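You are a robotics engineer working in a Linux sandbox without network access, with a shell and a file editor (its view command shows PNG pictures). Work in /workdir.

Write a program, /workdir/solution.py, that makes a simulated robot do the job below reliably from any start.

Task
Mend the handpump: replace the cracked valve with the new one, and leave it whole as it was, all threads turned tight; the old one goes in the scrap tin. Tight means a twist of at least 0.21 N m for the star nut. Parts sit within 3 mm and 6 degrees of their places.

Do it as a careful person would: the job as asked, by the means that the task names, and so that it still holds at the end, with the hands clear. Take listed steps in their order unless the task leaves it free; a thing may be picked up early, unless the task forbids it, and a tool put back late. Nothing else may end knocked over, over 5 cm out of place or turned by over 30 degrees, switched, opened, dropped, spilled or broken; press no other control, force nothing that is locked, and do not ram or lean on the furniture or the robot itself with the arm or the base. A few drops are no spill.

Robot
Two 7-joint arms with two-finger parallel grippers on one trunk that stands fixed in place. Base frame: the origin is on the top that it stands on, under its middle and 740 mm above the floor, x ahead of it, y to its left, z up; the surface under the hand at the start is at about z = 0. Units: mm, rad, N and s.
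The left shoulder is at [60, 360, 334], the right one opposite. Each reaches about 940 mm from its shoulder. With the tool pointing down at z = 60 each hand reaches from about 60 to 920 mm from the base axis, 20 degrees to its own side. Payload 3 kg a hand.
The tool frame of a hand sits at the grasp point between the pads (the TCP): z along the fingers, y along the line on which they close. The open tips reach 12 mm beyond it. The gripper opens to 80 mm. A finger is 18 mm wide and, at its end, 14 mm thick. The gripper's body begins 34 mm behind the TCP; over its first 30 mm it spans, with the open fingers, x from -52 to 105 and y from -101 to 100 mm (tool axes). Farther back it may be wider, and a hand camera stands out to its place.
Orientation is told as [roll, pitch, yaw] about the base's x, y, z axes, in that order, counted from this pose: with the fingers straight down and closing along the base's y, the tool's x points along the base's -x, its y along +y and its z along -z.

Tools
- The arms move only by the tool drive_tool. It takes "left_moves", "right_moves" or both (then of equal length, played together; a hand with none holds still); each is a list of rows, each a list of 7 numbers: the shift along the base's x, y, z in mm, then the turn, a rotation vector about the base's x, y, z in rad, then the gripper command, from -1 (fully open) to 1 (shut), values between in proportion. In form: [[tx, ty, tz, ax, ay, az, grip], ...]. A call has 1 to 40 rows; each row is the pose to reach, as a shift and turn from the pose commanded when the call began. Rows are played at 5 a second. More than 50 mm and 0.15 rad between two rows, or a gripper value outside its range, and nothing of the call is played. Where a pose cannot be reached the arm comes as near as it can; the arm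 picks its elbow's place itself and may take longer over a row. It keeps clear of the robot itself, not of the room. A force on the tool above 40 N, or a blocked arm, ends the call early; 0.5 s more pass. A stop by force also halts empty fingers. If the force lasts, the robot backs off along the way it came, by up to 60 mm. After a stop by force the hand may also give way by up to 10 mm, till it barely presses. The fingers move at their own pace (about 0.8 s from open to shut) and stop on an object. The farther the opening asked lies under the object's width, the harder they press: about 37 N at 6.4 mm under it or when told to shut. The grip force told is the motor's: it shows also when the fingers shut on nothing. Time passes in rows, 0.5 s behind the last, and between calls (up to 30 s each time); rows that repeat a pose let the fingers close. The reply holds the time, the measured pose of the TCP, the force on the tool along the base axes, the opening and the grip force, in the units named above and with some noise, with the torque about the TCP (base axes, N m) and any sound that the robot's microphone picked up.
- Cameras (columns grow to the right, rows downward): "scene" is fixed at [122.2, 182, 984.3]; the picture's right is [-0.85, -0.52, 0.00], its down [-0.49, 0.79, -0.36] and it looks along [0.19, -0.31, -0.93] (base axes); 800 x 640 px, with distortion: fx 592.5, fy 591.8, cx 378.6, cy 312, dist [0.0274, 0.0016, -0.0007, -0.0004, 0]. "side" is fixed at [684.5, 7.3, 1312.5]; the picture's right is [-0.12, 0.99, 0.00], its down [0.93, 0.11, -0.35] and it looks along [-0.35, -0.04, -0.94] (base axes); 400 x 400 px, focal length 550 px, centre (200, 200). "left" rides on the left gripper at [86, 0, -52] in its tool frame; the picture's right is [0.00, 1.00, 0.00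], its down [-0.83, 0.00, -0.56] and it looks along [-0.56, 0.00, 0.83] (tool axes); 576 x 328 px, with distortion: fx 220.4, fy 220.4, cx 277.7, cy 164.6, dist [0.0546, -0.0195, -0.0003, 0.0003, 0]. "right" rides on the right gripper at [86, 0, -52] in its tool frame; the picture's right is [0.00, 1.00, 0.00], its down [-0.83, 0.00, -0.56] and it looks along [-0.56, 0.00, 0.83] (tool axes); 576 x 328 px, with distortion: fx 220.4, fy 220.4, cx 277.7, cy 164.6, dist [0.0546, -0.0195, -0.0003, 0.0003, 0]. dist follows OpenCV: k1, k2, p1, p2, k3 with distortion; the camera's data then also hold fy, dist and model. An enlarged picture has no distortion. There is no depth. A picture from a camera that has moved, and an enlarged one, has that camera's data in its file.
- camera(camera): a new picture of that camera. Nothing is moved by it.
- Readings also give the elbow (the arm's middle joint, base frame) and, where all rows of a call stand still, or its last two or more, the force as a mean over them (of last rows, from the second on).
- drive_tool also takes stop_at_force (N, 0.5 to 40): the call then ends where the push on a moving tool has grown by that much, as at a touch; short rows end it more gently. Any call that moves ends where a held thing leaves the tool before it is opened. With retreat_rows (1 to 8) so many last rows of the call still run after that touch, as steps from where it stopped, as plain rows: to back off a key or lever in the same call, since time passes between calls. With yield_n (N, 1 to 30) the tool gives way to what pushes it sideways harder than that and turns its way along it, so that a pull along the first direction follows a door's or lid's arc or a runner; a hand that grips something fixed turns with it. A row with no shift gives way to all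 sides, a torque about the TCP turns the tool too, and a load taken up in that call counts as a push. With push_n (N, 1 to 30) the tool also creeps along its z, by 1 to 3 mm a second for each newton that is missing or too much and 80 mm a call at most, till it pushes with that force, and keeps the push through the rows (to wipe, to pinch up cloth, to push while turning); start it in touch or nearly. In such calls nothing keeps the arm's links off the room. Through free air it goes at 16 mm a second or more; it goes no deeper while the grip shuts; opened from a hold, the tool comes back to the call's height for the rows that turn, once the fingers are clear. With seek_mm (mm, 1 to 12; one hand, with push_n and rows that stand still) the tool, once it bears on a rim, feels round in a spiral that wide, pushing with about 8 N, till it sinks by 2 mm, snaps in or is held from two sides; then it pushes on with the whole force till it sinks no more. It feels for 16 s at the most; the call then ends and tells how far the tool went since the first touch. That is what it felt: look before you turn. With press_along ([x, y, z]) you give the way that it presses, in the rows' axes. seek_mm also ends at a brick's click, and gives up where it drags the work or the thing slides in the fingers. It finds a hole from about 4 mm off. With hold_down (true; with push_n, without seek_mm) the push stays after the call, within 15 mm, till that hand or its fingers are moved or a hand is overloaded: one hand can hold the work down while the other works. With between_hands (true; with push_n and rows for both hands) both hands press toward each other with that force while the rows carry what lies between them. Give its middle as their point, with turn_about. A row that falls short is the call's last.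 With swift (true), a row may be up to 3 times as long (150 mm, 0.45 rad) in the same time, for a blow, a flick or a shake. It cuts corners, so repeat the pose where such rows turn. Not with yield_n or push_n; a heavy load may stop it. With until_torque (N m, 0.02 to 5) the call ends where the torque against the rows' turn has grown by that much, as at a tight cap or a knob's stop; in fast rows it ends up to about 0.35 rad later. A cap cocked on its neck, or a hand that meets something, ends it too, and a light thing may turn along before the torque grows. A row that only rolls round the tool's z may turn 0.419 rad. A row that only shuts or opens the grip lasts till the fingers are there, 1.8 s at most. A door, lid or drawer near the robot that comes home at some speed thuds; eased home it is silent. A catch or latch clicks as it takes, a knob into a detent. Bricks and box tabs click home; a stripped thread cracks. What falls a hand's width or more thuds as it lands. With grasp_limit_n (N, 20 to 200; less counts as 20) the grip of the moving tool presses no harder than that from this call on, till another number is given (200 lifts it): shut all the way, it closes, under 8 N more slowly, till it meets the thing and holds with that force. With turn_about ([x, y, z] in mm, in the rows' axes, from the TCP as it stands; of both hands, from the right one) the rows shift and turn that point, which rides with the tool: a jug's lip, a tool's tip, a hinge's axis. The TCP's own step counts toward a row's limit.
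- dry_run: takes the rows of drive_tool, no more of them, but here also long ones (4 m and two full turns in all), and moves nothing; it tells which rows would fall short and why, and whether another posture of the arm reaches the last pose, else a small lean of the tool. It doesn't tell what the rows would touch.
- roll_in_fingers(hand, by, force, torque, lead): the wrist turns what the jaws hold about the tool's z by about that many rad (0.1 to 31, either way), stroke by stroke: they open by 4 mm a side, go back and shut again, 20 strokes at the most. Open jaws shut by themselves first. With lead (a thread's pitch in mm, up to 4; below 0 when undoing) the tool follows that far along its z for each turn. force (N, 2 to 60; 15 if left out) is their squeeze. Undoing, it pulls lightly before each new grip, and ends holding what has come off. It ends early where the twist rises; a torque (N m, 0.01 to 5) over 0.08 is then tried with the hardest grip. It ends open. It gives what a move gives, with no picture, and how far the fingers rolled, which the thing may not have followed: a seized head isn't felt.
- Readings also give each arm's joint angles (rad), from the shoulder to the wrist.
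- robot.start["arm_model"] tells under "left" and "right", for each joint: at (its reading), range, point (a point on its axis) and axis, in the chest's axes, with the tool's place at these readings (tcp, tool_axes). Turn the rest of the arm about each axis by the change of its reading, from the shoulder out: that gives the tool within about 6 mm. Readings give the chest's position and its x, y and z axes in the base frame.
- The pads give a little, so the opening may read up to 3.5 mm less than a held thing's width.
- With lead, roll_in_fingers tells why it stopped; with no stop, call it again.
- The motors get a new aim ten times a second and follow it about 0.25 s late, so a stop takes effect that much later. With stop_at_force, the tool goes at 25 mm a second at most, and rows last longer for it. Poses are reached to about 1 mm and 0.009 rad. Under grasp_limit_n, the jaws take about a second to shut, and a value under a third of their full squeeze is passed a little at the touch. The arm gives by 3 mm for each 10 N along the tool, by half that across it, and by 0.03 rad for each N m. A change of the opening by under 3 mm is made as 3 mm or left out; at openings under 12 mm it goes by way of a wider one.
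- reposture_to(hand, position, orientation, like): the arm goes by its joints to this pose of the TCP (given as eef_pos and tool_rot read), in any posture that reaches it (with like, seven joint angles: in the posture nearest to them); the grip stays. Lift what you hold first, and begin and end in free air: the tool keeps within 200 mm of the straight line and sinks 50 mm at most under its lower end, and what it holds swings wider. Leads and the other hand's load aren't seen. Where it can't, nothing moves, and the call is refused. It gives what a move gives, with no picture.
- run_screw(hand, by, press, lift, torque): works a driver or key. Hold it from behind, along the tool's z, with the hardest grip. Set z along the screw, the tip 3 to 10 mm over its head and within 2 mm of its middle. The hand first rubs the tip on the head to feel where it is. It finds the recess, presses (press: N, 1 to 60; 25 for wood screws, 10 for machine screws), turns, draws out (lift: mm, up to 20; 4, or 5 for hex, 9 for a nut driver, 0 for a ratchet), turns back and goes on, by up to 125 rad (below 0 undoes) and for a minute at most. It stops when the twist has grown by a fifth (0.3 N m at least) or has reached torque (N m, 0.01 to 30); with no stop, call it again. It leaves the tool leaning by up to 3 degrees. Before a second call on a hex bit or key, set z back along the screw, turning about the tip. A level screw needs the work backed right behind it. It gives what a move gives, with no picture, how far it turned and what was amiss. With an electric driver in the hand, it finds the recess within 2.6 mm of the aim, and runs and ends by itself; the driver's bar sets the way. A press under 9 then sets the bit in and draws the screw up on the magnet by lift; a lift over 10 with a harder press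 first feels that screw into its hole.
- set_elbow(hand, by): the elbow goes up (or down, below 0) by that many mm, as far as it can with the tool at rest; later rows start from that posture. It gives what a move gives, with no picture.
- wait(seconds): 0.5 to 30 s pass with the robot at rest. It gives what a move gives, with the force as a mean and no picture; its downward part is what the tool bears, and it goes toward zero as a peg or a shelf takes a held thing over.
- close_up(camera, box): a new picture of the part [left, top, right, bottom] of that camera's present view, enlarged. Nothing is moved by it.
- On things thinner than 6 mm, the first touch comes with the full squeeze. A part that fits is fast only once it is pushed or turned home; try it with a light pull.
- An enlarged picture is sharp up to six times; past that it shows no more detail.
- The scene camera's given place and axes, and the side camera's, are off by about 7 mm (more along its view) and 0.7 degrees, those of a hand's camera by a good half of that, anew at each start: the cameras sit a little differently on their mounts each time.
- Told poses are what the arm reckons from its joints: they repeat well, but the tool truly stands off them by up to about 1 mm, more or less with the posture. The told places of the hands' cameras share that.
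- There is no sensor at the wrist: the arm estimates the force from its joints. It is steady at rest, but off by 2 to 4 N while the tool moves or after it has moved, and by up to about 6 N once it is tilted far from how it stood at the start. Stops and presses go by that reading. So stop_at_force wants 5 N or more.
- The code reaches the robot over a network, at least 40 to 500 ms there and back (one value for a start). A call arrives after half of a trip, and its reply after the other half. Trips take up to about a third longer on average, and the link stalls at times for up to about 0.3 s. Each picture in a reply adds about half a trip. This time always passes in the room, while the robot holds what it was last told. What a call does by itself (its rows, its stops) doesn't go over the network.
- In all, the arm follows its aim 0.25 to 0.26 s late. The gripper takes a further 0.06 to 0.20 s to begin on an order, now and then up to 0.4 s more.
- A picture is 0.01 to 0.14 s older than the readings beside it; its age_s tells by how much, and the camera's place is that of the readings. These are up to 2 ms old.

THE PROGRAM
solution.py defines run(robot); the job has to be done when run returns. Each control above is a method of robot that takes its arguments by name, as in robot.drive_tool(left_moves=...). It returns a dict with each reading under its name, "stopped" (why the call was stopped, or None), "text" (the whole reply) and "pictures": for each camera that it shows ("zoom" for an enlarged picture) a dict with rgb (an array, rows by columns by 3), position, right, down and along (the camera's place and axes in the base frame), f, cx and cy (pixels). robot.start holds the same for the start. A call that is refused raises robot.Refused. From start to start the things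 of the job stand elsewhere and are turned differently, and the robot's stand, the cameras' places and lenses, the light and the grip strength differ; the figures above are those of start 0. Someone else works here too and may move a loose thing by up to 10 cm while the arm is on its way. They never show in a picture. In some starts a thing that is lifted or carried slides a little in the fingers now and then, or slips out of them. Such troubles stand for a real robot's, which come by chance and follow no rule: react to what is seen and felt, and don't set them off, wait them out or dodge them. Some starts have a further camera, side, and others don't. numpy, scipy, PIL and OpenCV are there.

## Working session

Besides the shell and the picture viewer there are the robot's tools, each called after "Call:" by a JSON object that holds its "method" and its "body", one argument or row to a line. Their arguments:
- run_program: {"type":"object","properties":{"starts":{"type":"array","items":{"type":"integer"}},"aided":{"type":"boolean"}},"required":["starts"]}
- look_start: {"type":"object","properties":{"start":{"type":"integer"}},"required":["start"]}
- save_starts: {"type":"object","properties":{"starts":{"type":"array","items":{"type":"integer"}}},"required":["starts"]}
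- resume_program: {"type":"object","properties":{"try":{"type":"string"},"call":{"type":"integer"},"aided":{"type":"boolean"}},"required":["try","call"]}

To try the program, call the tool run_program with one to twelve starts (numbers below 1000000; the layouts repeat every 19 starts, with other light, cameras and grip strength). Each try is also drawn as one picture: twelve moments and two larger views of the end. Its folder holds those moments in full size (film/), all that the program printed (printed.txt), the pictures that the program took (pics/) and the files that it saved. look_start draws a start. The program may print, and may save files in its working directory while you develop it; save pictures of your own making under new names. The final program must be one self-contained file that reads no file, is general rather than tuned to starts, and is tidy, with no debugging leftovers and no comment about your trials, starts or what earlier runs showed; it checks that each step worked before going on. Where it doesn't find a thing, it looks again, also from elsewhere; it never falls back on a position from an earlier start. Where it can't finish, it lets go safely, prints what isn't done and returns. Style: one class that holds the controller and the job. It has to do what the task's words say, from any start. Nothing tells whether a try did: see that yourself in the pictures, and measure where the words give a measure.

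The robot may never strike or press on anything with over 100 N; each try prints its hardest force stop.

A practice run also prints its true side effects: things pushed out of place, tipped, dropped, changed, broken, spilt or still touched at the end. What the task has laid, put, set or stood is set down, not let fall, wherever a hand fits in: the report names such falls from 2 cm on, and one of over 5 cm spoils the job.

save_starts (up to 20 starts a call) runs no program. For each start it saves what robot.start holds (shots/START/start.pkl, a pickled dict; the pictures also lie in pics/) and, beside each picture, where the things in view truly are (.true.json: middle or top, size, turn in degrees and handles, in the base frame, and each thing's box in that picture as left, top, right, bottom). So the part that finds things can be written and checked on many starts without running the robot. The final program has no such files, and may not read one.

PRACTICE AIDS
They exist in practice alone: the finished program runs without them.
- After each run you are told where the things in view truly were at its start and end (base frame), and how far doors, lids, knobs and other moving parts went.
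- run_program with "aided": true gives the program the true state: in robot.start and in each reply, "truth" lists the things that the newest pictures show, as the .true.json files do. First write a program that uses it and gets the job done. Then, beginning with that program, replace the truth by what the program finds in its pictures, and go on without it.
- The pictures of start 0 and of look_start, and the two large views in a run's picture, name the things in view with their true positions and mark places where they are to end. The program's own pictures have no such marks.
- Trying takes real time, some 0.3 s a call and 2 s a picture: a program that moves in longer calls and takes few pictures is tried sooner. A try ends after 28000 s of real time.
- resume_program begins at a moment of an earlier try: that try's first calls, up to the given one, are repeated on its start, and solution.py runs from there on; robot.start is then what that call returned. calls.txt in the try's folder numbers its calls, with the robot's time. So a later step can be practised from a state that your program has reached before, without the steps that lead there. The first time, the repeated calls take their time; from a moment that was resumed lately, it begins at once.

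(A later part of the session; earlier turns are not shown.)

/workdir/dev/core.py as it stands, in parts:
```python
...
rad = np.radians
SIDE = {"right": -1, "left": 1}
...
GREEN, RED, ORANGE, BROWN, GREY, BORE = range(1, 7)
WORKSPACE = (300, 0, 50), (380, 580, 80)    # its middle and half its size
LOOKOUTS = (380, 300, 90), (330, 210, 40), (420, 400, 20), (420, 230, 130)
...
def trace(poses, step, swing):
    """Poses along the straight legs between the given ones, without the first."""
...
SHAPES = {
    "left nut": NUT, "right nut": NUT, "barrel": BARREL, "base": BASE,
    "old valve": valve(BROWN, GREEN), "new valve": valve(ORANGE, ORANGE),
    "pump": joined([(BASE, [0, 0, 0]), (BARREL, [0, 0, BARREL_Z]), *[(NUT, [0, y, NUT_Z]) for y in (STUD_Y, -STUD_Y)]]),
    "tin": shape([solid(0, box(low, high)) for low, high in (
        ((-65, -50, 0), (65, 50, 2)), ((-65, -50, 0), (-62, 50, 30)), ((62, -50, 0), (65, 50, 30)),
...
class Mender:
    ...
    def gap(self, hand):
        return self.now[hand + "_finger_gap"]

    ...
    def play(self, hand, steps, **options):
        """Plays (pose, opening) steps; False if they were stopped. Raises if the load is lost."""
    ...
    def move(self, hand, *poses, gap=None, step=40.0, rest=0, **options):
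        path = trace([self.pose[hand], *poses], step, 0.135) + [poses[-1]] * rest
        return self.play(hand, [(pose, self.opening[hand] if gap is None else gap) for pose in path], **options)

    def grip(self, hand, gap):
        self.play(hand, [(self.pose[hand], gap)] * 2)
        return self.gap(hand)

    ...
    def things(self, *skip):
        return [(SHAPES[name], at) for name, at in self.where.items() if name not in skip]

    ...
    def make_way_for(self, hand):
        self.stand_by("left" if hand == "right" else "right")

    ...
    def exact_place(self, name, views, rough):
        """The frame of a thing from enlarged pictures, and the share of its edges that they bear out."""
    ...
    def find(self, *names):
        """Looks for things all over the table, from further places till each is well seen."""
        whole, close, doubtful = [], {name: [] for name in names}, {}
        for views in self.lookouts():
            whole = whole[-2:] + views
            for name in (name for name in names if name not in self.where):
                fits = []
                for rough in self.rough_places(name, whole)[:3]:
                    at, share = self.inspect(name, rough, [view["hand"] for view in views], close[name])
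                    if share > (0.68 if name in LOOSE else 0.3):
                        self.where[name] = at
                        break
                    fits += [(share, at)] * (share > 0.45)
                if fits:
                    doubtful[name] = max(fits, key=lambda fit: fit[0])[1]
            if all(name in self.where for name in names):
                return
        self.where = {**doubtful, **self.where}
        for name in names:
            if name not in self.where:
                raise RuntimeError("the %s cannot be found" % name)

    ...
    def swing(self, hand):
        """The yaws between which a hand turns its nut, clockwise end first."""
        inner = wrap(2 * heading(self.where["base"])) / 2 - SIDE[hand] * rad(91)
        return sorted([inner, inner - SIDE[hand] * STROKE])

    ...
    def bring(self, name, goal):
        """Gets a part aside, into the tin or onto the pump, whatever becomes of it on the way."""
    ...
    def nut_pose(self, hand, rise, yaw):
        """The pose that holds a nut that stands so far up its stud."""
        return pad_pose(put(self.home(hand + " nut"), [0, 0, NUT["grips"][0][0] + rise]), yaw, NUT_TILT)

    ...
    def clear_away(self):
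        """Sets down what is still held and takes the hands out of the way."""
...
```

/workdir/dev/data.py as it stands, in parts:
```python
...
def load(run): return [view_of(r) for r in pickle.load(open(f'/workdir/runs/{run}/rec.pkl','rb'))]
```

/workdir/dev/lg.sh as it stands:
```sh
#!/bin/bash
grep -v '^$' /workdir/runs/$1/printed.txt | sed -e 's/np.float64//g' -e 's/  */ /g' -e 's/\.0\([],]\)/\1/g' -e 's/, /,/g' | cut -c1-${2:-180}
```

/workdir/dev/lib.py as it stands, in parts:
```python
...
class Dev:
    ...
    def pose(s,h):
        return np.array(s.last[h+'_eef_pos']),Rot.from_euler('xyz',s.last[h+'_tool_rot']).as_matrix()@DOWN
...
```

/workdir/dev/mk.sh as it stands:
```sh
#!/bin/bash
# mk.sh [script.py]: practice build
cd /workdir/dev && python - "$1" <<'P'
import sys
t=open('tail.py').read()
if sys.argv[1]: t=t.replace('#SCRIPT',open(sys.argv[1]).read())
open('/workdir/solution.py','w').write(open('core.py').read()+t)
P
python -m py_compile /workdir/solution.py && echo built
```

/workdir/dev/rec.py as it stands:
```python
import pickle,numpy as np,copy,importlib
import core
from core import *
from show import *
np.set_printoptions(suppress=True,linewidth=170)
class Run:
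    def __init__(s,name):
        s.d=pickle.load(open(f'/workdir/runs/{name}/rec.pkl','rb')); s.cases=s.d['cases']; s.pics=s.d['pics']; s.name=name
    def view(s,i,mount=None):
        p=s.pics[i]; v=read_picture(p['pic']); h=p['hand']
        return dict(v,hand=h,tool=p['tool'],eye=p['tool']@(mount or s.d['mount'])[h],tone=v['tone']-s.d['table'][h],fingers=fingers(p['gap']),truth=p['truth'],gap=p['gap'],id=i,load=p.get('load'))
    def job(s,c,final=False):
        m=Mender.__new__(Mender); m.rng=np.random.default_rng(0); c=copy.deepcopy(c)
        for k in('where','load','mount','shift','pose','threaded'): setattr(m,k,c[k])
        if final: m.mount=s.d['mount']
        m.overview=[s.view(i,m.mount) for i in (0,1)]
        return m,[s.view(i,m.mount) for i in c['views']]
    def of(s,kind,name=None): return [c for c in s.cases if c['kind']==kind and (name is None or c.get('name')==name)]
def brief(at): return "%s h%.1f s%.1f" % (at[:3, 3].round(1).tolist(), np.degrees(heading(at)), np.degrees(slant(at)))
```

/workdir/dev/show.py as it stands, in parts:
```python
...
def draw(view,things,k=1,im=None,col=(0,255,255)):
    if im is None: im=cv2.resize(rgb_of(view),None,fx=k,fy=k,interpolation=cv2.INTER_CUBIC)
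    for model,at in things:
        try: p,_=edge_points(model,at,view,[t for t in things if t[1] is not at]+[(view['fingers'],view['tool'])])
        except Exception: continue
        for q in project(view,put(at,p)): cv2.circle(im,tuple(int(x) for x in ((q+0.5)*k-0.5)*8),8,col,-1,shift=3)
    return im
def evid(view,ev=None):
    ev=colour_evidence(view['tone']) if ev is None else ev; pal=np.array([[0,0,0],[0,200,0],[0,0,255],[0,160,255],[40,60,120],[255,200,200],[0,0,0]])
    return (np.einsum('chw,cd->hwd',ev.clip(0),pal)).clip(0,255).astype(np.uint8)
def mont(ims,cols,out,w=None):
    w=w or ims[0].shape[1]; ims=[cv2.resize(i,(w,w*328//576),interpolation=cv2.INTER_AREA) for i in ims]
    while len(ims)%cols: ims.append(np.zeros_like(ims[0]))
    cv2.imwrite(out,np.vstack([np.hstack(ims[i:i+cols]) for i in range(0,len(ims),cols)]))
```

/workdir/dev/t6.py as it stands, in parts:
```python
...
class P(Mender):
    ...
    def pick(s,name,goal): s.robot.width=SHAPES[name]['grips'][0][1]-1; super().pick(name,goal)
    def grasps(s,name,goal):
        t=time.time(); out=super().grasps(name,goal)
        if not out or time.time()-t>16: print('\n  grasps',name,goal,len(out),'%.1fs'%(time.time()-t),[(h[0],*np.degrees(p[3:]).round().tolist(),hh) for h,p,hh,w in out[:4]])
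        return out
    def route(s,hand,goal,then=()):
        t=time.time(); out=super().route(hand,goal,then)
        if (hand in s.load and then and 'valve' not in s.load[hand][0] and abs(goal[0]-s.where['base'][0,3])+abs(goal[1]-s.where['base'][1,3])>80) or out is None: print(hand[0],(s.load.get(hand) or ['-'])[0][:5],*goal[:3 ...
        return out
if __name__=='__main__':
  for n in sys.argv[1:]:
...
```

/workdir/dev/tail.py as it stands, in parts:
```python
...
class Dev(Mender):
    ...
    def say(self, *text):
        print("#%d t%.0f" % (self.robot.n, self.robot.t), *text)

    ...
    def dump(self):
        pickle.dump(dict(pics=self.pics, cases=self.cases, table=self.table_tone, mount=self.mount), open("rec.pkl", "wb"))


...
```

```bash
cd /workdir/dev; cat show.py; cat > t11.py <<'E'
from rec import *
import sys
r=Run(sys.argv[1]); c=r.cases[int(sys.argv[2])]; m,views=r.job(c)
at,sh=m.exact_place(c['name'],views,c['rough']); print(brief(at),sh)
print([t for t in views[-1]['truth'] if 'barrel' in t['name']])
pickle.dump(at,open('/tmp/at.pkl','wb'))
E
OMP_NUM_THREADS=1 python t11.py 019_start4 24; ./lg.sh 019_start4 170 | sed -n 25,75p
```

```text
import cv2,numpy as np,core
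from core import *
def rgb_of(view): return np.ascontiguousarray((cv2.cvtColor(view['lab'],cv2.COLOR_Lab2BGR).clip(0,1)*255).astype(np.uint8))
def draw(view,things,k=1,im=None,col=(0,255,255)):
    if im is None: im=cv2.resize(rgb_of(view),None,fx=k,fy=k,interpolation=cv2.INTER_CUBIC)
    for model,at in things:
        try: p,_=edge_points(model,at,view,[t for t in things if t[1] is not at]+[(view['fingers'],view['tool'])])
        except Exception: continue
        for q in project(view,put(at,p)): cv2.circle(im,tuple(int(x) for x in ((q+0.5)*k-0.5)*8),8,col,-1,shift=3)
    return im
def evid(view,ev=None):
    ev=colour_evidence(view['tone']) if ev is None else ev; pal=np.array([[0,0,0],[0,200,0],[0,0,255],[0,160,255],[40,60,120],[255,200,200],[0,0,0]])
    return (np.einsum('chw,cd->hwd',ev.clip(0),pal)).clip(0,255).astype(np.uint8)
def mont(ims,cols,out,w=None):
    w=w or ims[0].shape[1]; ims=[cv2.resize(i,(w,w*328//576),interpolation=cv2.INTER_AREA) for i in ims]
    while len(ims)%cols: ims.append(np.zeros_like(ims[0]))
    cv2.imwrite(out,np.vstack([np.hstack(ims[i:i+cols]) for i in range(0,len(ims),cols)]))
[484.9, -20.8, 40.8] h-70.0 s80.4 0.47153501994073654
[{'name': 'pump barrel', 'centre': [549.0, -22.0, 64.0], 'size': [178.0, 131.0, 135.0], 'yaw': -96.0, 'tilt': 87, 'foot_top_z': [-26.0, 154.0]}]
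#93 t211 load right nut [510.1,-99.9,23.9] h-16.3 s0.2 moved [-0. 0. 0.7] [0.93,0.92,0.94,0.95] err [-0.9,0.1,-0.1] true yaw -10.0 tilt 0
 #96 t216 right stop: stopped in row 8 (right hand): touch; the | F [-0.7,-0.2,3.3] | []
#96 t216 touch_down high 0.4 [-0.7,-0.2,3.3]
#101 t221 confirm right nut True [510,-99.7,0] h-15.7 s0.0 [0.91,0.91] err [-1,0.3,0] true yaw -10.0 tilt 0
Done: laying the right nut aside.
#102 t221 travel right [ 440. -500. 345.] [60. 0.] via [[511,-102,111]]
#105 t226 travel left [378. 125. 241.] [-68. 0.] via [[440,500,345]]
#109 t229 calibrate left [-3.9 0.8 2.9] [ 0.01 0.03 -0.3 ] shift [0. 0. 0.] [379.5,50.2,-0.9] h-0.1 s0.0 err [1,0.2,-1.4] true yaw -90.0 tilt 0
#110 t229 travel left [378. 125. 241.] [-142. 0.] via [[375,125,242]]
#114 t233 calibrate left [-3.8 0.9 2.8] [ 0.1 0. -0.28] shift [-2.4 0.3 0.9] [376.9,50.8,0] h-0.1 s0.0 err [-1.6,0.9,-0.4] true yaw -90.0 tilt 0
#115 t233 travel left [378. 125. 126.] [-114. 25.] via [[378,124,241]]
#119 t236 calibrate left [-3.6 0.9 2.8] [ 0.09 -0.07 -0.21] shift [-2.2 -0. 0.9] [376.9,50.5,0] h-0.1 s0.0 err [-1.6,0.6,-0.4] true yaw -90.0 tilt 0
#119 t236 travel left [378. 125. 121.] [-114. 25.] via []
fast fast fast fast fast fast fast fast fast fast fast fast fast fast FREE Done: undoing the left nut.
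#170 t411 travel left [391. 202. 41.] [-120. 25.] via [[378,143,111],[378,143,111],[391,202,111]]
#172 t414 load left nut [389.9,199.7,23.7] h-29.0 s0.3 moved [-0.1 0. 0.4] [0.96,0.95,0.95,0.94] err [-1.1,0.8,-0.3] true yaw -52.0 tilt 0
 #175 t419 left stop: stopped in row 7 (left hand): touch; the c | F [-0.2,-0.8,2] | []
#175 t419 touch_down high 0.2 [-0.2,-0.8,2]
#180 t423 confirm left nut True [390.4,199.7,0] h-28.9 s0.0 [0.92,0.92] err [-0.6,0.7,0] true yaw -52.0 tilt 0
Done: laying the left nut aside.
 cpu 5.6
#181 t423 travel left [440. 500. 345.] [-60. 0.] via [[392,202,112]]
#183 t432 travel right [377. 50. 236.] [-0. 0.] via [[440,-500,345]]
#186 t437 confirm barrel True [377.6,49.7,53.5] h-0.0 s0.0 [0.69,0.72] err [-0.9,-0.2,-1] true yaw -90.0 tilt 0
#188 t438 confirm barrel True [377.1,49.8,54.2] h-0.2 s0.0 [0.71,0.65] err [-1.4,-0.1,-0.3] true yaw -90.0 tilt 0
#192 t446 load barrel [377.4,50,98] h0.2 s0.3 moved [-0.4 -0. -0.2] [0.77,0.73,0.75,0.77] err [-1.4,-0.1,-0.5] true yaw -90.0 tilt 0
#193 t446 travel right [ 510. -280. 136.] [-0. -0.] via [[377,50,210],[377,50,210],[510,-280,210]]
 #194 t449 right stop: stopped in row 8 (right hand): the held thing left the tool; the commanded | F [-1.1,0.7,2] | []
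Trouble: the barrel has left the fingers.
#200 t454 rough barrel ['[484,-20.6,43.1] h71.9 s87.5','[488.9,-27,33] h-1.7 s50.5']
 cpu 7.8
#202 t454 exact barrel 1 [486,-23.1,43.2] h-24.6 s79.0 share 0.40 err [-0.6,-3.6,12.2] true yaw -96.0 tilt 87
#204 t454 exact barrel 2 [496.1,-22.3,24.7] h1.6 s49.7 share 0.40 err [-14.8,-4.2,20] true yaw -96.0 tilt 87
Trouble: no hand can take the barrel.
Trouble: no hand can take the barrel.
Trouble: no hand can take the barrel.
Trouble: no hand can take the barrel.
Trouble: no hand can take the barrel.
Trouble: no hand can take the barrel.
Trouble: no hand can take the barrel.
Trouble: no hand can take the barrel.
Trouble: no hand can take the barrel.
Trouble: no hand can take the barrel.
Trouble: no hand can take the barrel.
Trouble: no hand can take the barrel.
Trouble: no hand can take the barrel.
Stopped: the barrel could not be put in its place. Not done: lifting off the barrel; putting the cracked valve in the tin; seating the new valve; putting the barrel back;
 cpu 16.0
#205 t454 travel right [ 440. -500. 345.] [60. 0.] via [[423,-65,330]]
#206 t484 end
```

```bash
cd /workdir/dev; cat > t11.py <<'E'
from rec import *
import sys
r=Run(sys.argv[1]); c=r.cases[int(sys.argv[2])]; m,views=r.job(c)
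at,sh=m.exact_place(c['name'],views,c['rough']); print(brief(at),sh)
ims=[]
w=r.job(r.cases[int(sys.argv[2])-2])[1]
for v in views+w[-2:]: ims+= [draw(v,[(SHAPES[c['name']],at)]+m.things()),evid(v)]
mont(ims,2,'/tmp/m.png',700)
E
OMP_NUM_THREADS=1 python t11.py 019_start4 24
```

```text
[484.9, -20.8, 40.8] h-70.0 s80.4 0.47153501994073654
```

View /tmp/m.png

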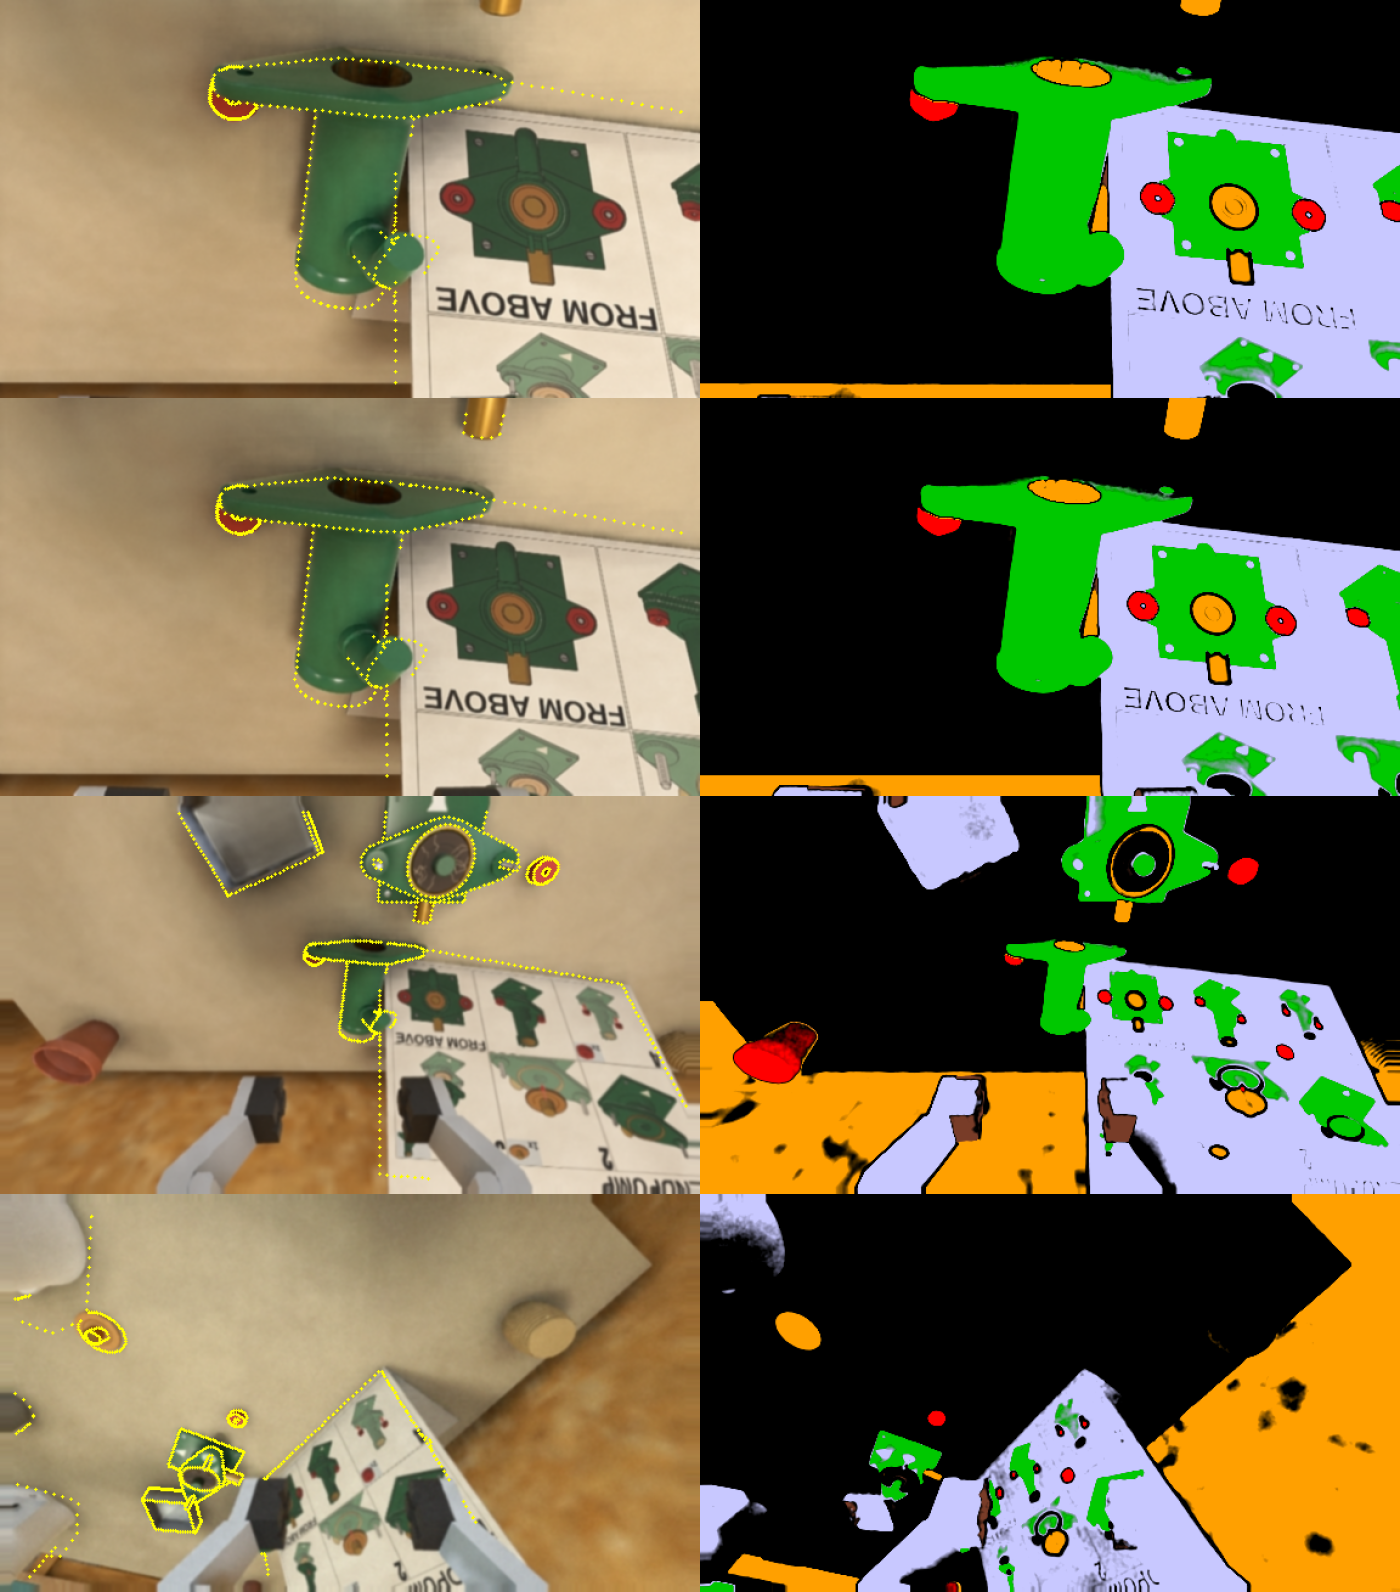

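```bash
cd /workdir/dev; python - <<'E'
s=open('t6.py').read()
a=s.index("    def grasps(s,name,goal):"); b=s.index("    def route(")
s=s[:a]+'''    def grasps(s,name,goal):
        t=time.time(); first=True
        for o in super().grasps(name,goal):
            if first and (time.time()-t>5 or name=='new valve'): print('\\n  grasps',name,goal,'%.1fs'%(time.time()-t),round(o[0],1),o[1][0],o[2][:3].round(),np.degrees(o[2][3:]).round(),o[3])
            first=False
            yield o
        if first: print('NO GRASP',name,goal)
'''+s[b:]
open('t6.py','w').write(s)
E
export OMP_NUM_THREADS=1; (timeout 560 python t6.py 0 1 2 3 4 5 6 7 8 9 > /tmp/a.txt 2>&1 &) ; timeout 560 python t6.py 10 11 12 13 14 15 16 17 18 > /tmp/b.txt 2>&1; sleep 20; cut -c1-330 /tmp/a.txt /tmp/b.txt
```

```text
===== 0
r right 450 -302 41 | 90 25 z 110 2; l left  371 122 41 | -120 25 z 110 3; r barre 350 280 136 | 180 0 z 209 3; 
  grasps new valve pump 0.1s 0.1 r [228. 130.  20.] [120.   0.] 14.5
cpu 8 robot 462
===== 1
r right 388 -80 41 | 0 25 z 180 4; l left  511 262 41 | -120 25 z 300 4; r barre 390 340 136 | 180 0 z 209 3; 
  grasps new valve pump 0.1s 0.9 r [275. 189.  20.] [60.  0.] 14.5
cpu 8 robot 478
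===== 2
r right 450 -182 41 | 90 25 z 110 3; l left  332 221 41 | -150 25 z 110 3; r barre 290 380 136 | 180 0 z 209 3; 
  grasps new valve pump 0.4s 3.0 r [ 43. 206.  20.] [90. 12.] 14.5
cpu 8 robot 467
===== 3
r right 252 -61 41 | 150 25 z 110 3; l left  411 262 41 | -120 25 z 110 3; r barre 290 340 136 | 180 0 z 209 3; 
  grasps new valve pump 0.0s 0.1 r [209. 155.  20.] [120.   0.] 14.5
cpu 5 robot 459
===== 4
r right 510 -82 41 | 90 25 z 110 3; l left  411 242 41 | -120 25 z 110 3; r barre 310 360 136 | 180 0 z 209 3; 
  grasps new valve pump 0.4s 3.7 r [154. 250.  19.] [150.  25.] 14.5
cpu 5 robot 465
===== 5
r right 430 -402 41 | 90 25 z 110 3; l left  391 162 41 | -120 25 z 110 3; l barre 490 260 136 | 0 0 z 209 3; 
  grasps new valve pump 0.1s 0.4 r [284. 216.  20.] [135.   0.] 14.5
cpu 6 robot 461
===== 6
r right 430 -422 41 | 90 25 z 110 3; l left  391 162 41 | -120 25 z 110 3; r barre 330 300 136 | 180 0 z 209 3; 
  grasps new valve pump 0.1s 0.1 r [195. 169.  20.] [105.   0.] 14.5
cpu 6 robot 468
===== 7
r right 411 -302 41 | 120 25 z 110 2; l left  371 102 41 | -120 25 z 110 3; r barre 230 100 136 | 180 0 z 209 3; 
  grasps new valve pump 0.0s 0.8 r [387. 225.  20.] [105.   0.] 14.5
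cpu 5 robot 460
===== 8
r right 511 -142 41 | 120 25 z 180 5; l left  371 262 41 | -120 25 z 110 3; r barre 470 -300 136 | 0 0 z 209 3; 
  grasps new valve pump 0.1s 0.9 r [247. 265.  20.] [165.   0.] 14.5
cpu 8 robot 459
===== 9
r right 490 -282 41 | 90 25 z 110 3; l left  450 322 41 | -90 25 z 110 2; r barre 190 100 136 | 180 0 z 209 3; 
  grasps new valve pump 0.0s 0.7 r [336. 233.  20.] [105.   0.] 14.5
cpu 5 robot 464
===== 10
r right 451 -222 41 | 120 25 z 110 5; l left  410 442 41 | -90 25 z 110 3; r barre 490 -380 136 | 0 0 z 240 3; 
  grasps new valve pump 0.1s 0.5 r [233. 226.  20.] [150.   0.] 14.5
cpu 7 robot 471
===== 11
r right 450 -282 41 | 90 25 z 110 3; l left  391 222 41 | -120 25 z 110 3; l barre 470 380 136 | 0 0 z 209 3; 
  grasps new valve pump 0.2s 0.7 r [287. 167.  20.] [105.   0.] 14.5
cpu 7 robot 461
===== 12
r right 411 -202 41 | 120 25 z 110 2; l left  411 242 41 | -120 25 z 110 3; r barre 290 280 136 | 180 0 z 209 3; 
  grasps new valve pump 0.5s 1.5 l [382. -82.  20.] [-60.   0.] 14.5
cpu 6 robot 458
===== 13
r right 371 -102 41 | 120 25 z 110 3; l left  471 242 41 | -120 25 z 110 3; r barre 190 120 136 | 180 0 z 209 3; 
  grasps new valve pump 0.1s 0.8 r [357. 215.  20.] [60.  0.] 14.5
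cpu 5 robot 460
===== 14
r right 431 -142 41 | 120 25 z 110 3; l left  311 202 41 | -120 25 z 110 3; r barre 510 -260 136 | 0 0 z 209 3; 
  grasps new valve pump 0.3s 1.5 l [335. -74.  20.] [-90.   0.] 14.5
cpu 7 robot 455
===== 15
r right 392 -101 41 | 150 25 z 110 3; l left  470 302 41 | -90 25 z 110 2; l barre 250 -160 136 | -180 0 z 209 3; 
  grasps new valve pump 0.4s 1.3 r [405. 198.  20.] [105.   0.] 14.5
cpu 5 robot 461
===== 16
r right 491 -202 41 | 120 25 z 110 3; l left  450 382 41 | -90 25 z 110 3; r barre 470 -360 136 | 0 0 z 209 3; 
  grasps new valve pump 0.1s 0.6 r [359. 177.  20.] [30.  0.] 14.5
cpu 8 robot 464
===== 17
r right 392 -41 41 | 150 25 z 110 3; l left  391 322 41 | -120 25 z 110 3; r barre 490 -240 136 | 0 0 z 209 3; 
  grasps new valve pump 0.5s 1.9 l [423. 207.  20.] [-150.    0.] 14.5
cpu 6 robot 458
===== 18
r right 411 -282 41 | 120 25 z 110 3; l left  510 342 41 | -90 25 z 110 3; r barre 310 360 136 | 180 0 z 209 3; 
  grasps new valve pump 0.3s 1.8 r [268. 179.  20.] [75.  0.] 14.5
cpu 7 robot 468
```

```bash
cd /workdir/dev; cat > s_drop.py <<'E'
class Dev(Dev):
    drops = {}

    def travel(self, hand, goal, way=None):
        name = self.load[hand][0] if hand in self.load else None
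        if not self.drops.get(name):
            return super().travel(hand, goal, way)
        share, way = self.drops[name].pop(), way or self.route(hand, goal)
        path = trace([self.pose[hand], *way], 25, 0.135)
        k = max(0, min(int(share * len(path)), len(path) - 3))
        width = self.load.pop(hand)[2]
        self.say("DROP", name, hand, path[k][:3].round(), "to", goal[:3].round())
        self.play(hand, [(p, 0) for p in path[:k]] + [(p, width + 8) for p in path[k:k + 4]])
        self.robot.wait(seconds=1.5)
        raise RuntimeError("dropped")

    def twist(self, hand):
        print("\n  TW", hand, "gap %.1f" % self.gap(hand), "yaw %.1f/%.1f" % (np.degrees(self.now[hand + "_tool_rot"][2]), np.degrees(self.pose[hand][3])),
              self.now[hand + "_wrist_torque"], self.now[hand + "_wrist_force"], self.now[hand + "_finger_force"], end=" ")
        return super().twist(hand)

    def loosen(self, hand):
        cw, acw = self.swing(hand)
        self.make_way_for(hand)
        self.travel(hand, self.nut_pose(hand, 40, cw))
        self.move(hand, self.nut_pose(hand, 0, cw), gap=46, step=5, rest=2)
        print("LOOSEN", hand)
        self.twist(hand)
        self.grip(hand, 0)
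        self.twist(hand)
        for a in np.cumsum([2] * 6 + [4] * 6):
            self.move(hand, self.nut_pose(hand, 0, cw + rad(a)), rest=2)
            self.twist(hand)
        self.grip(hand, 46)
        self.twist(hand)
        self.move(hand, self.nut_pose(hand, 40, cw), step=10)


def script(job):
    rng = np.random.default_rng(int(abs(job.now["left_eef_pos"][0] * 10)))
    steps = list(job.steps())

    def attempt(text, act):
        n = job.robot.n
        try:
            act()
            print("Done: %s. (%d calls)" % (text, job.robot.n - n))
            return True
        except RuntimeError as trouble:
            print("Stopped: %s: %s" % (text, trouble))

    def barrel(goal):
        job.drops["barrel"] = [rng.uniform(0.05, 0.6) if goal == "aside" else rng.uniform(0.1, 0.9)]
        job.bring("barrel", goal)
    plan = steps[:5] + [("barrel aside", lambda: barrel("aside"))] + steps[6:8] + [("barrel back", lambda: barrel("pump"))] + steps[9:]
    for text, act in plan:
        if not attempt(text, act):
            break
    else:
        for hand in SIDE:
            job.loosen(hand)
    job.clear_away()
E
./mk.sh s_drop.py
```

```text
built
```

Call:
{"method": "run_program", "body": {
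  "starts": [2,4,10,15,16,17,18,19],
  "aided": true
}}

```text
start 2: the program ran to its end; ended at 44 s after 34 calls; force stops 0; side effects: none; picture: runs/020_start2/film.png
truly, at the start (base frame, mm): new valve middle [43.0, 207.0, 11.0], turned -123.0 degrees; pump barrel middle [259.0, 50.0, 122.0], turned -90.0 degrees; star nut middle [278.0, 122.0, 72.0], turned -90.0 degrees; star nut middle [278.0, -22.0, 72.0], turned -90.0 degrees; pump scrap top [250.0, -150.0, 4.0], turned 158.0 degrees; leaflet middle [527.0, 95.0, 133.0], turned -100.0 degrees; scrap tin middle [250.0, -150.0, 15.0], turned 158.0 degrees; clay pot middle [578.0, -510.0, 43.0], turned -90.0 degrees
truly, at the end (base frame, mm): new valve middle [43.0, 207.0, 11.0], turned -123.0 degrees; pump barrel middle [259.0, 50.0, 122.0], turned -90.0 degrees; star nut middle [278.0, 122.0, 72.0], turned -90.0 degrees; star nut middle [278.0, -22.0, 72.0], turned -90.0 degrees; pump scrap top [250.0, -150.0, 4.0], turned 158.0 degrees; clay pot middle [578.0, -510.0, 43.0], turned -90.0 degrees; twine spool middle [598.0, 590.0, 36.0], turned -90.0 degrees

start 4: the program ran to its end; ended at 43 s after 34 calls; force stops 0; side effects: none; picture: runs/020_start4/film.png
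truly, at the start (base frame, mm): new valve middle [152.0, 251.0, 11.0], turned 152.0 degrees; pump barrel middle [358.0, 50.0, 122.0], turned -90.0 degrees; star nut middle [378.0, 122.0, 72.0], turned -90.0 degrees; star nut middle [378.0, -22.0, 72.0], turned -90.0 degrees; pump scrap top [348.0, -165.0, 4.0], turned -68.0 degrees; leaflet middle [617.0, 188.0, 133.0], turned -101.0 degrees; twine spool middle [698.0, 590.0, 36.0], turned -90.0 degrees
truly, at the end (base frame, mm): new valve middle [152.0, 251.0, 11.0], turned 152.0 degrees; pump barrel middle [358.0, 50.0, 122.0], turned -90.0 degrees; star nut middle [378.0, 122.0, 72.0], turned -90.0 degrees; star nut middle [378.0, -22.0, 72.0], turned -90.0 degrees; pump scrap top [348.0, -165.0, 4.0], turned -68.0 degrees; clay pot middle [678.0, -510.0, 43.0], turned -90.0 degrees; twine spool middle [698.0, 590.0, 36.0], turned -90.0 degrees; leaflet middle [617.0, 188.0, 133.0], turned -101.0 degrees

start 10: the program ran to its end; ended at 51 s after 34 calls; force stops 0; side effects: none; picture: runs/020_start10/film.png
truly, at the start (base frame, mm): new valve middle [233.0, 226.0, 11.0], turned -139.0 degrees; pump barrel middle [258.0, 50.0, 122.0], turned -90.0 degrees; star nut middle [278.0, 122.0, 72.0], turned -90.0 degrees; star nut middle [278.0, -22.0, 72.0], turned -90.0 degrees; cracked valve middle [278.0, 50.0, 61.0], turned -90.0 degrees; pump scrap top [281.0, -228.0, 4.0], turned -127.0 degrees; leaflet middle [486.0, 110.0, 133.0], turned -92.0 degrees; twine spool middle [598.0, 590.0, 36.0], turned -90.0 degrees; clay pot middle [578.0, -510.0, 43.0], turned -90.0 degrees; scrap tin middle [281.0, -228.0, 15.0], turned -127.0 degrees
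truly, at the end (base frame, mm): new valve middle [233.0, 226.0, 11.0], turned -139.0 degrees; pump barrel middle [258.0, 50.0, 122.0], turned -90.0 degrees; star nut middle [278.0, 122.0, 72.0], turned -90.0 degrees; star nut middle [278.0, -22.0, 72.0], turned -90.0 degrees; cracked valve middle [278.0, 50.0, 61.0], turned -90.0 degrees; pump scrap top [281.0, -228.0, 4.0], turned -127.0 degrees; clay pot middle [578.0, -510.0, 43.0], turned -90.0 degrees; twine spool middle [598.0, 590.0, 36.0], turned -90.0 degrees

start 15: the program ran to its end; ended at 57 s after 34 calls; force stops 0; side effects: none; picture: runs/020_start15/film.png
truly, at the start (base frame, mm): new valve middle [405.0, 198.0, 11.0], turned 162.0 degrees; pump barrel middle [359.0, 50.0, 122.0], turned -90.0 degrees; star nut middle [378.0, 122.0, 72.0], turned -90.0 degrees; star nut middle [378.0, -22.0, 72.0], turned -90.0 degrees; cracked valve middle [378.0, 50.0, 61.0], turned -90.0 degrees; pump scrap top [433.0, -264.0, 4.0], turned -127.0 degrees; leaflet middle [654.0, 19.0, 133.0], turned -84.0 degrees; scrap tin middle [433.0, -264.0, 15.0], turned -127.0 degrees; twine spool middle [698.0, 590.0, 36.0], turned -90.0 degrees
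truly, at the end (base frame, mm): new valve middle [405.0, 198.0, 11.0], turned 162.0 degrees; pump barrel middle [359.0, 50.0, 122.0], turned -90.0 degrees; star nut middle [378.0, 122.0, 72.0], turned -90.0 degrees; star nut middle [378.0, -22.0, 72.0], turned -90.0 degrees; cracked valve middle [378.0, 50.0, 61.0], turned -90.0 degrees; pump scrap top [433.0, -264.0, 4.0], turned -127.0 degrees; clay pot middle [678.0, -510.0, 43.0], turned -90.0 degrees; scrap tin middle [433.0, -264.0, 15.0], turned -127.0 degrees

start 16: the program ran to its end; ended at 55 s after 34 calls; force stops 0; side effects: none; picture: runs/020_start16/film.png
truly, at the start (base frame, mm): new valve middle [359.0, 177.0, 11.0], turned 53.0 degrees; pump barrel middle [308.0, 0.0, 122.0], turned -90.0 degrees; star nut middle [328.0, 72.0, 72.0], turned -90.0 degrees; star nut middle [328.0, -72.0, 72.0], turned -90.0 degrees; pump scrap top [341.0, -154.0, 4.0], turned -6.0 degrees; leaflet middle [551.0, 101.0, 133.0], turned -84.0 degrees; scrap tin middle [341.0, -154.0, 15.0], turned -6.0 degrees; twine spool middle [648.0, 540.0, 36.0], turned -90.0 degrees; clay pot middle [628.0, -560.0, 43.0], turned -90.0 degrees
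truly, at the end (base frame, mm): new valve middle [359.0, 177.0, 11.0], turned 53.0 degrees; pump barrel middle [308.0, 0.0, 122.0], turned -90.0 degrees; star nut middle [328.0, 72.0, 72.0], turned -90.0 degrees; star nut middle [328.0, -72.0, 72.0], turned -90.0 degrees; pump scrap top [341.0, -154.0, 4.0], turned -6.0 degrees; clay pot middle [628.0, -560.0, 43.0], turned -90.0 degrees; twine spool middle [648.0, 540.0, 36.0], turned -90.0 degrees

start 17: the program ran to its end; ended at 47 s after 34 calls; force stops 0; side effects: none; picture: runs/020_start17/film.png
truly, at the start (base frame, mm): new valve middle [423.0, 207.0, 11.0], turned 43.0 degrees; pump barrel middle [308.0, 100.0, 122.0], turned -90.0 degrees; star nut middle [328.0, 172.0, 72.0], turned -90.0 degrees; star nut middle [328.0, 28.0, 72.0], turned -90.0 degrees; cracked valve middle [328.0, 100.0, 61.0], turned -90.0 degrees; pump scrap top [246.0, -62.0, 4.0], turned -89.0 degrees; leaflet middle [601.0, 177.0, 133.0], turned -95.0 degrees; scrap tin middle [246.0, -62.0, 15.0], turned -89.0 degrees
truly, at the end (base frame, mm): new valve middle [423.0, 207.0, 11.0], turned 43.0 degrees; pump barrel middle [308.0, 100.0, 122.0], turned -90.0 degrees; star nut middle [328.0, 172.0, 72.0], turned -90.0 degrees; star nut middle [328.0, 28.0, 72.0], turned -90.0 degrees; cracked valve middle [328.0, 100.0, 61.0], turned -90.0 degrees; pump scrap top [246.0, -62.0, 4.0], turned -89.0 degrees; clay pot middle [628.0, -460.0, 43.0], turned -90.0 degrees; twine spool middle [648.0, 640.0, 36.0], turned -90.0 degrees; leaflet middle [601.0, 177.0, 133.0], turned -95.0 degrees

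start 18: the program ran to its end; ended at 54 s after 34 calls; force stops 0; side effects: none; picture: runs/020_start18/film.png
truly, at the start (base frame, mm): new valve middle [268.0, 179.0, 11.0], turned -4.0 degrees; pump barrel middle [258.0, 50.0, 122.0], turned -90.0 degrees; star nut middle [278.0, 122.0, 72.0], turned -90.0 degrees; star nut middle [278.0, -22.0, 72.0], turned -90.0 degrees; cracked valve middle [278.0, 50.0, 61.0], turned -90.0 degrees; pump scrap top [340.0, -163.0, 4.0], turned -128.0 degrees; leaflet middle [557.0, 35.0, 133.0], turned -86.0 degrees; scrap tin middle [340.0, -163.0, 15.0], turned -128.0 degrees; clay pot middle [578.0, -510.0, 43.0], turned -90.0 degrees
truly, at the end (base frame, mm): new valve middle [268.0, 179.0, 11.0], turned -4.0 degrees; pump barrel middle [258.0, 50.0, 122.0], turned -90.0 degrees; star nut middle [278.0, 122.0, 72.0], turned -90.0 degrees; star nut middle [278.0, -22.0, 72.0], turned -90.0 degrees; cracked valve middle [278.0, 50.0, 61.0], turned -90.0 degrees; pump scrap top [340.0, -163.0, 4.0], turned -128.0 degrees; clay pot middle [578.0, -510.0, 43.0], turned -90.0 degrees

start 19: the program ran to its end; ended at 43 s after 35 calls; force stops 0; side effects: none; picture: runs/020_start19/film.png
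truly, at the start (base frame, mm): new valve middle [228.0, 130.0, 11.0], turned -91.0 degrees; pump barrel middle [358.0, -50.0, 122.0], turned -90.0 degrees; star nut middle [378.0, 22.0, 72.0], turned -90.0 degrees; star nut middle [378.0, -122.0, 72.0], turned -90.0 degrees; pump scrap top [314.0, -205.0, 4.0], turned 117.0 degrees; leaflet middle [615.0, -1.0, 133.0], turned -90.0 degrees; scrap tin middle [314.0, -205.0, 15.0], turned 117.0 degrees
truly, at the end (base frame, mm): new valve middle [228.0, 130.0, 11.0], turned -91.0 degrees; pump barrel middle [358.0, -50.0, 122.0], turned -90.0 degrees; star nut middle [378.0, 22.0, 72.0], turned -90.0 degrees; star nut middle [378.0, -122.0, 72.0], turned -90.0 degrees; pump scrap top [314.0, -205.0, 4.0], turned 117.0 degrees; clay pot middle [678.0, -610.0, 43.0], turned -90.0 degrees; twine spool middle [698.0, 490.0, 36.0], turned -90.0 degrees
```

```bash
cd /workdir/dev; grep -v '^\s*$' ../runs/020_start2/printed.txt | tail -22 | cut -c1-200
```

```text
#1 t1 travel right [ 380. -300.  345.] [90.  0.] via []
#4 t5 travel left [380. 300. 345.] [-90.   0.] via []
#8 t9 calibrate right [2.5 5.1 0.3] [-0.03  0.01  0.07] shift [0. 0. 0.]
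#8 t9 calibrate left [ 0.4 -0.3 -0.4] [-0.03  0.09  0.08] shift [0. 0. 0.]
   cpu 3.2
#10 t9 rough pump ['[277.2, 48.7, 0.0] h0.2 s0.0']
#12 t9 exact pump 2 [278.8, 47.4, 0.0] h-0.3 s0.0 share 0.55 err [-0.7, -2.6, -0.5] true yaw -90.0 tilt 0
#12 t9 rough leaflet []
   cpu 3.5
#13 t9 travel right [ 330. -210.  345.] [40.  0.] via [[380.0, -299.0, 345.0]]
#15 t20 travel left [330. 210. 345.] [-40.   0.] via [[381.0, 299.0, 343.0]]
#18 t23 rough leaflet []
#19 t23 travel right [ 420. -400.  345.] [20.  0.] via [[330.0, -211.0, 345.0]]
#21 t26 travel left [420. 400. 345.] [-20.   0.] via [[330.0, 210.0, 345.0]]
#24 t28 rough leaflet []
#25 t28 travel right [ 420. -230.  345.] [130.   0.] via [[420.0, -400.0, 345.0]]
#27 t33 travel left [420. 230. 345.] [-130.    0.] via [[419.0, 401.0, 345.0]]
#30 t37 rough leaflet []
Stopped: finding the things: the leaflet cannot be found
#31 t37 travel right [ 440. -500.  345.] [60.  0.] via [[420.0, -230.0, 345.0]]
#33 t41 travel left [440. 500. 345.] [-60.   0.] via [[420.0, 230.0, 345.0]]
#34 t44 end
```

```bash
cd /workdir/dev; python - <<'E'
s=open('core.py').read()
s=s.replace("WORKSPACE = (300, 0, 50), (380, 580, 80) ","WORKSPACE = (330, 0, 70), (400, 580, 90) ")
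s=s.replace("""            if name not in self.where:
                raise RuntimeError("the %s cannot be found" % name)""","""            if name not in self.where and name != "leaflet":
                raise RuntimeError("the %s cannot be found" % name)""")
open('core.py','w').write(s)
E
OMP_NUM_THREADS=1 python t7.py "rough:leaflet,rough:tin,exact:tin,rough:new valve,exact:new valve" 1 019_start2 019_start4 019_start15 019_start12 019_start7 020_start17 | cut -c1-200; ./mk.sh s_drop.py
```

```text
start2 4 rough leaflet [443.8, 107.5, 0.0] h-10.0 s0.0  0.4s
start2 5 rough tin [250.3, -152.0, 0.0] h159.8 s0.0 err [ 1.6 -2.9  0. ] tilt 0 [546.8, 242.2, 0.0] h78.1 s0.0 err [298.1 391.2   0. ] tilt 0 0.6s
start2 6 exact tin 2 [250.1, -151.0, 0.0] h-21.3 s0.0 0.77 err [ 1.4 -1.9  0. ] tilt 0 0.7s
start2 7 rough new valve [48.8, 211.7, 5.2] h3.8 s9.0 err [5.4 3.4 4.5] tilt 0 [87.6, 234.3, 47.9] h46.0 s19.8 err [42.4 26.9 46.7] tilt 0 2.0s
start2 8 exact new valve 1 [41.3, 206.1, -0.0] h1.8 s0.0 0.75 err [-0.4 -1.8 -0.5] tilt 0 1.7s
start4 4 rough leaflet [528.1, 200.7, 0.0] h-9.4 s0.0  0.4s
start4 5 rough tin [348.8, -164.0, 0.0] h-66.6 s0.0 err [1.4 0.5 0. ] tilt 0 0.6s
start4 6 exact tin 1 [348.3, -163.4, 0.0] h111.9 s0.0 0.97 err [0.9 1.1 0. ] tilt 0 0.4s
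start4 7 rough new valve [156.1, 253.2, 4.0] h9.4 s6.9 err [3.4 1.3 3.4] tilt 0 [126.9, -485.7, 78.5] h-69.1 s142.6 err [ -20.5 -742.    59.2] tilt 0 2.0s
start4 8 exact new valve 2 [155.2, 252.3, 0.0] h-2.1 s0.0 0.84 err [ 3.8  0.8 -0.5] tilt 0 2.6s
start15 4 rough leaflet [561.1, 9.6, 0.0] h5.0 s0.0  0.4s
start15 5 rough tin [434.5, -263.9, 0.0] h53.6 s0.0 err [ 2.  -1.2  0. ] tilt 0 [607.3, 171.1, 0.0] h-15.8 s0.0 err [174.9 433.8   0. ] tilt 0 0.6s
start15 6 exact tin 2 [434.2, -263.4, 0.0] h53.4 s0.0 0.69 err [ 1.8 -0.7  0. ] tilt 0 0.8s
start15 7 rough new valve [126.5, -485.1, 81.0] h-80.8 s144.7 err [-275.9 -690.2   61.4] tilt 0 [402.3, 198.2, 4.1] h0.1 s7.4 err [-0.8 -1.2  3.5] tilt 0 2.0s
start15 8 exact new valve 1 [127.0, -482.4, 84.0] h-95.1 s143.9 0.41 err [-276.2 -687.8   64.5] tilt 0 1.7s
start12 4 rough leaflet [505.3, -49.6, 0.0] h12.9 s0.0  0.4s
start12 5 rough tin [245.9, -155.7, 0.0] h-88.9 s0.0 err [ 2.1 -0.5  0. ] tilt 0 [556.7, 138.0, 0.0] h13.0 s0.0 err [312.9 293.2   0. ] tilt 0 0.7s
start12 6 exact tin 2 [244.7, -156.4, 0.0] h-89.2 s0.0 0.94 err [ 0.9 -1.3  0. ] tilt 0 0.7s
start12 7 rough new valve [383.3, -90.3, 10.3] h-148.8 s17.2 err [ 4.2 -7.5  9.3] tilt 0 [383.8, -110.0, 29.9] h75.6 s68.9 err [ -5.  -35.6  22.7] tilt 0 1.9s
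start12 8 exact new valve 1 [381.9, -80.0, -0.0] h-6.5 s0.0 0.94 err [ 0.1  1.2 -0.5] tilt 0 1.8s
start7 4 rough leaflet [515.2, -84.3, 0.0] h4.2 s0.0  0.4s
start7 5 rough tin [275.9, -212.4, 0.0] h166.2 s0.0 err [0.1 1.1 0. ] tilt 0 [551.4, 87.0, 0.0] h-175.8 s0.0 err [275.6 300.6   0. ] tilt 0 0.7s
start7 6 exact tin 2 [274.8, -213.9, 0.0] h166.6 s0.0 0.64 err [-1.  -0.4  0. ] tilt 0 0.7s
start7 7 rough new valve [388.3, 231.1, 22.7] h-160.5 s141.3 err [-4.9  3.9  3.5] tilt 0 [664.6, 559.2, 50.8] h-91.3 s107.5 err [275.4 324.   36.6] tilt 0 2.1s
start7 8 exact new valve 1 [387.1, 223.0, -0.0] h35.2 s0.0 0.91 err [ 0.3 -2.5 -0.5] tilt 0 1.6s
builtTraceback (most recent call last):
  File "/workdir/dev/t7.py", line 17, in <module>
    BIAS=(r.cases[-1]['where']['base'][:3,3]-b[0]-[19.7,0,0])*[1,1,0] if b else np.zeros(3)
          ~~~~~~~~~~~~~~~~~~~~^^^^^^^^
KeyError: 'base'
```

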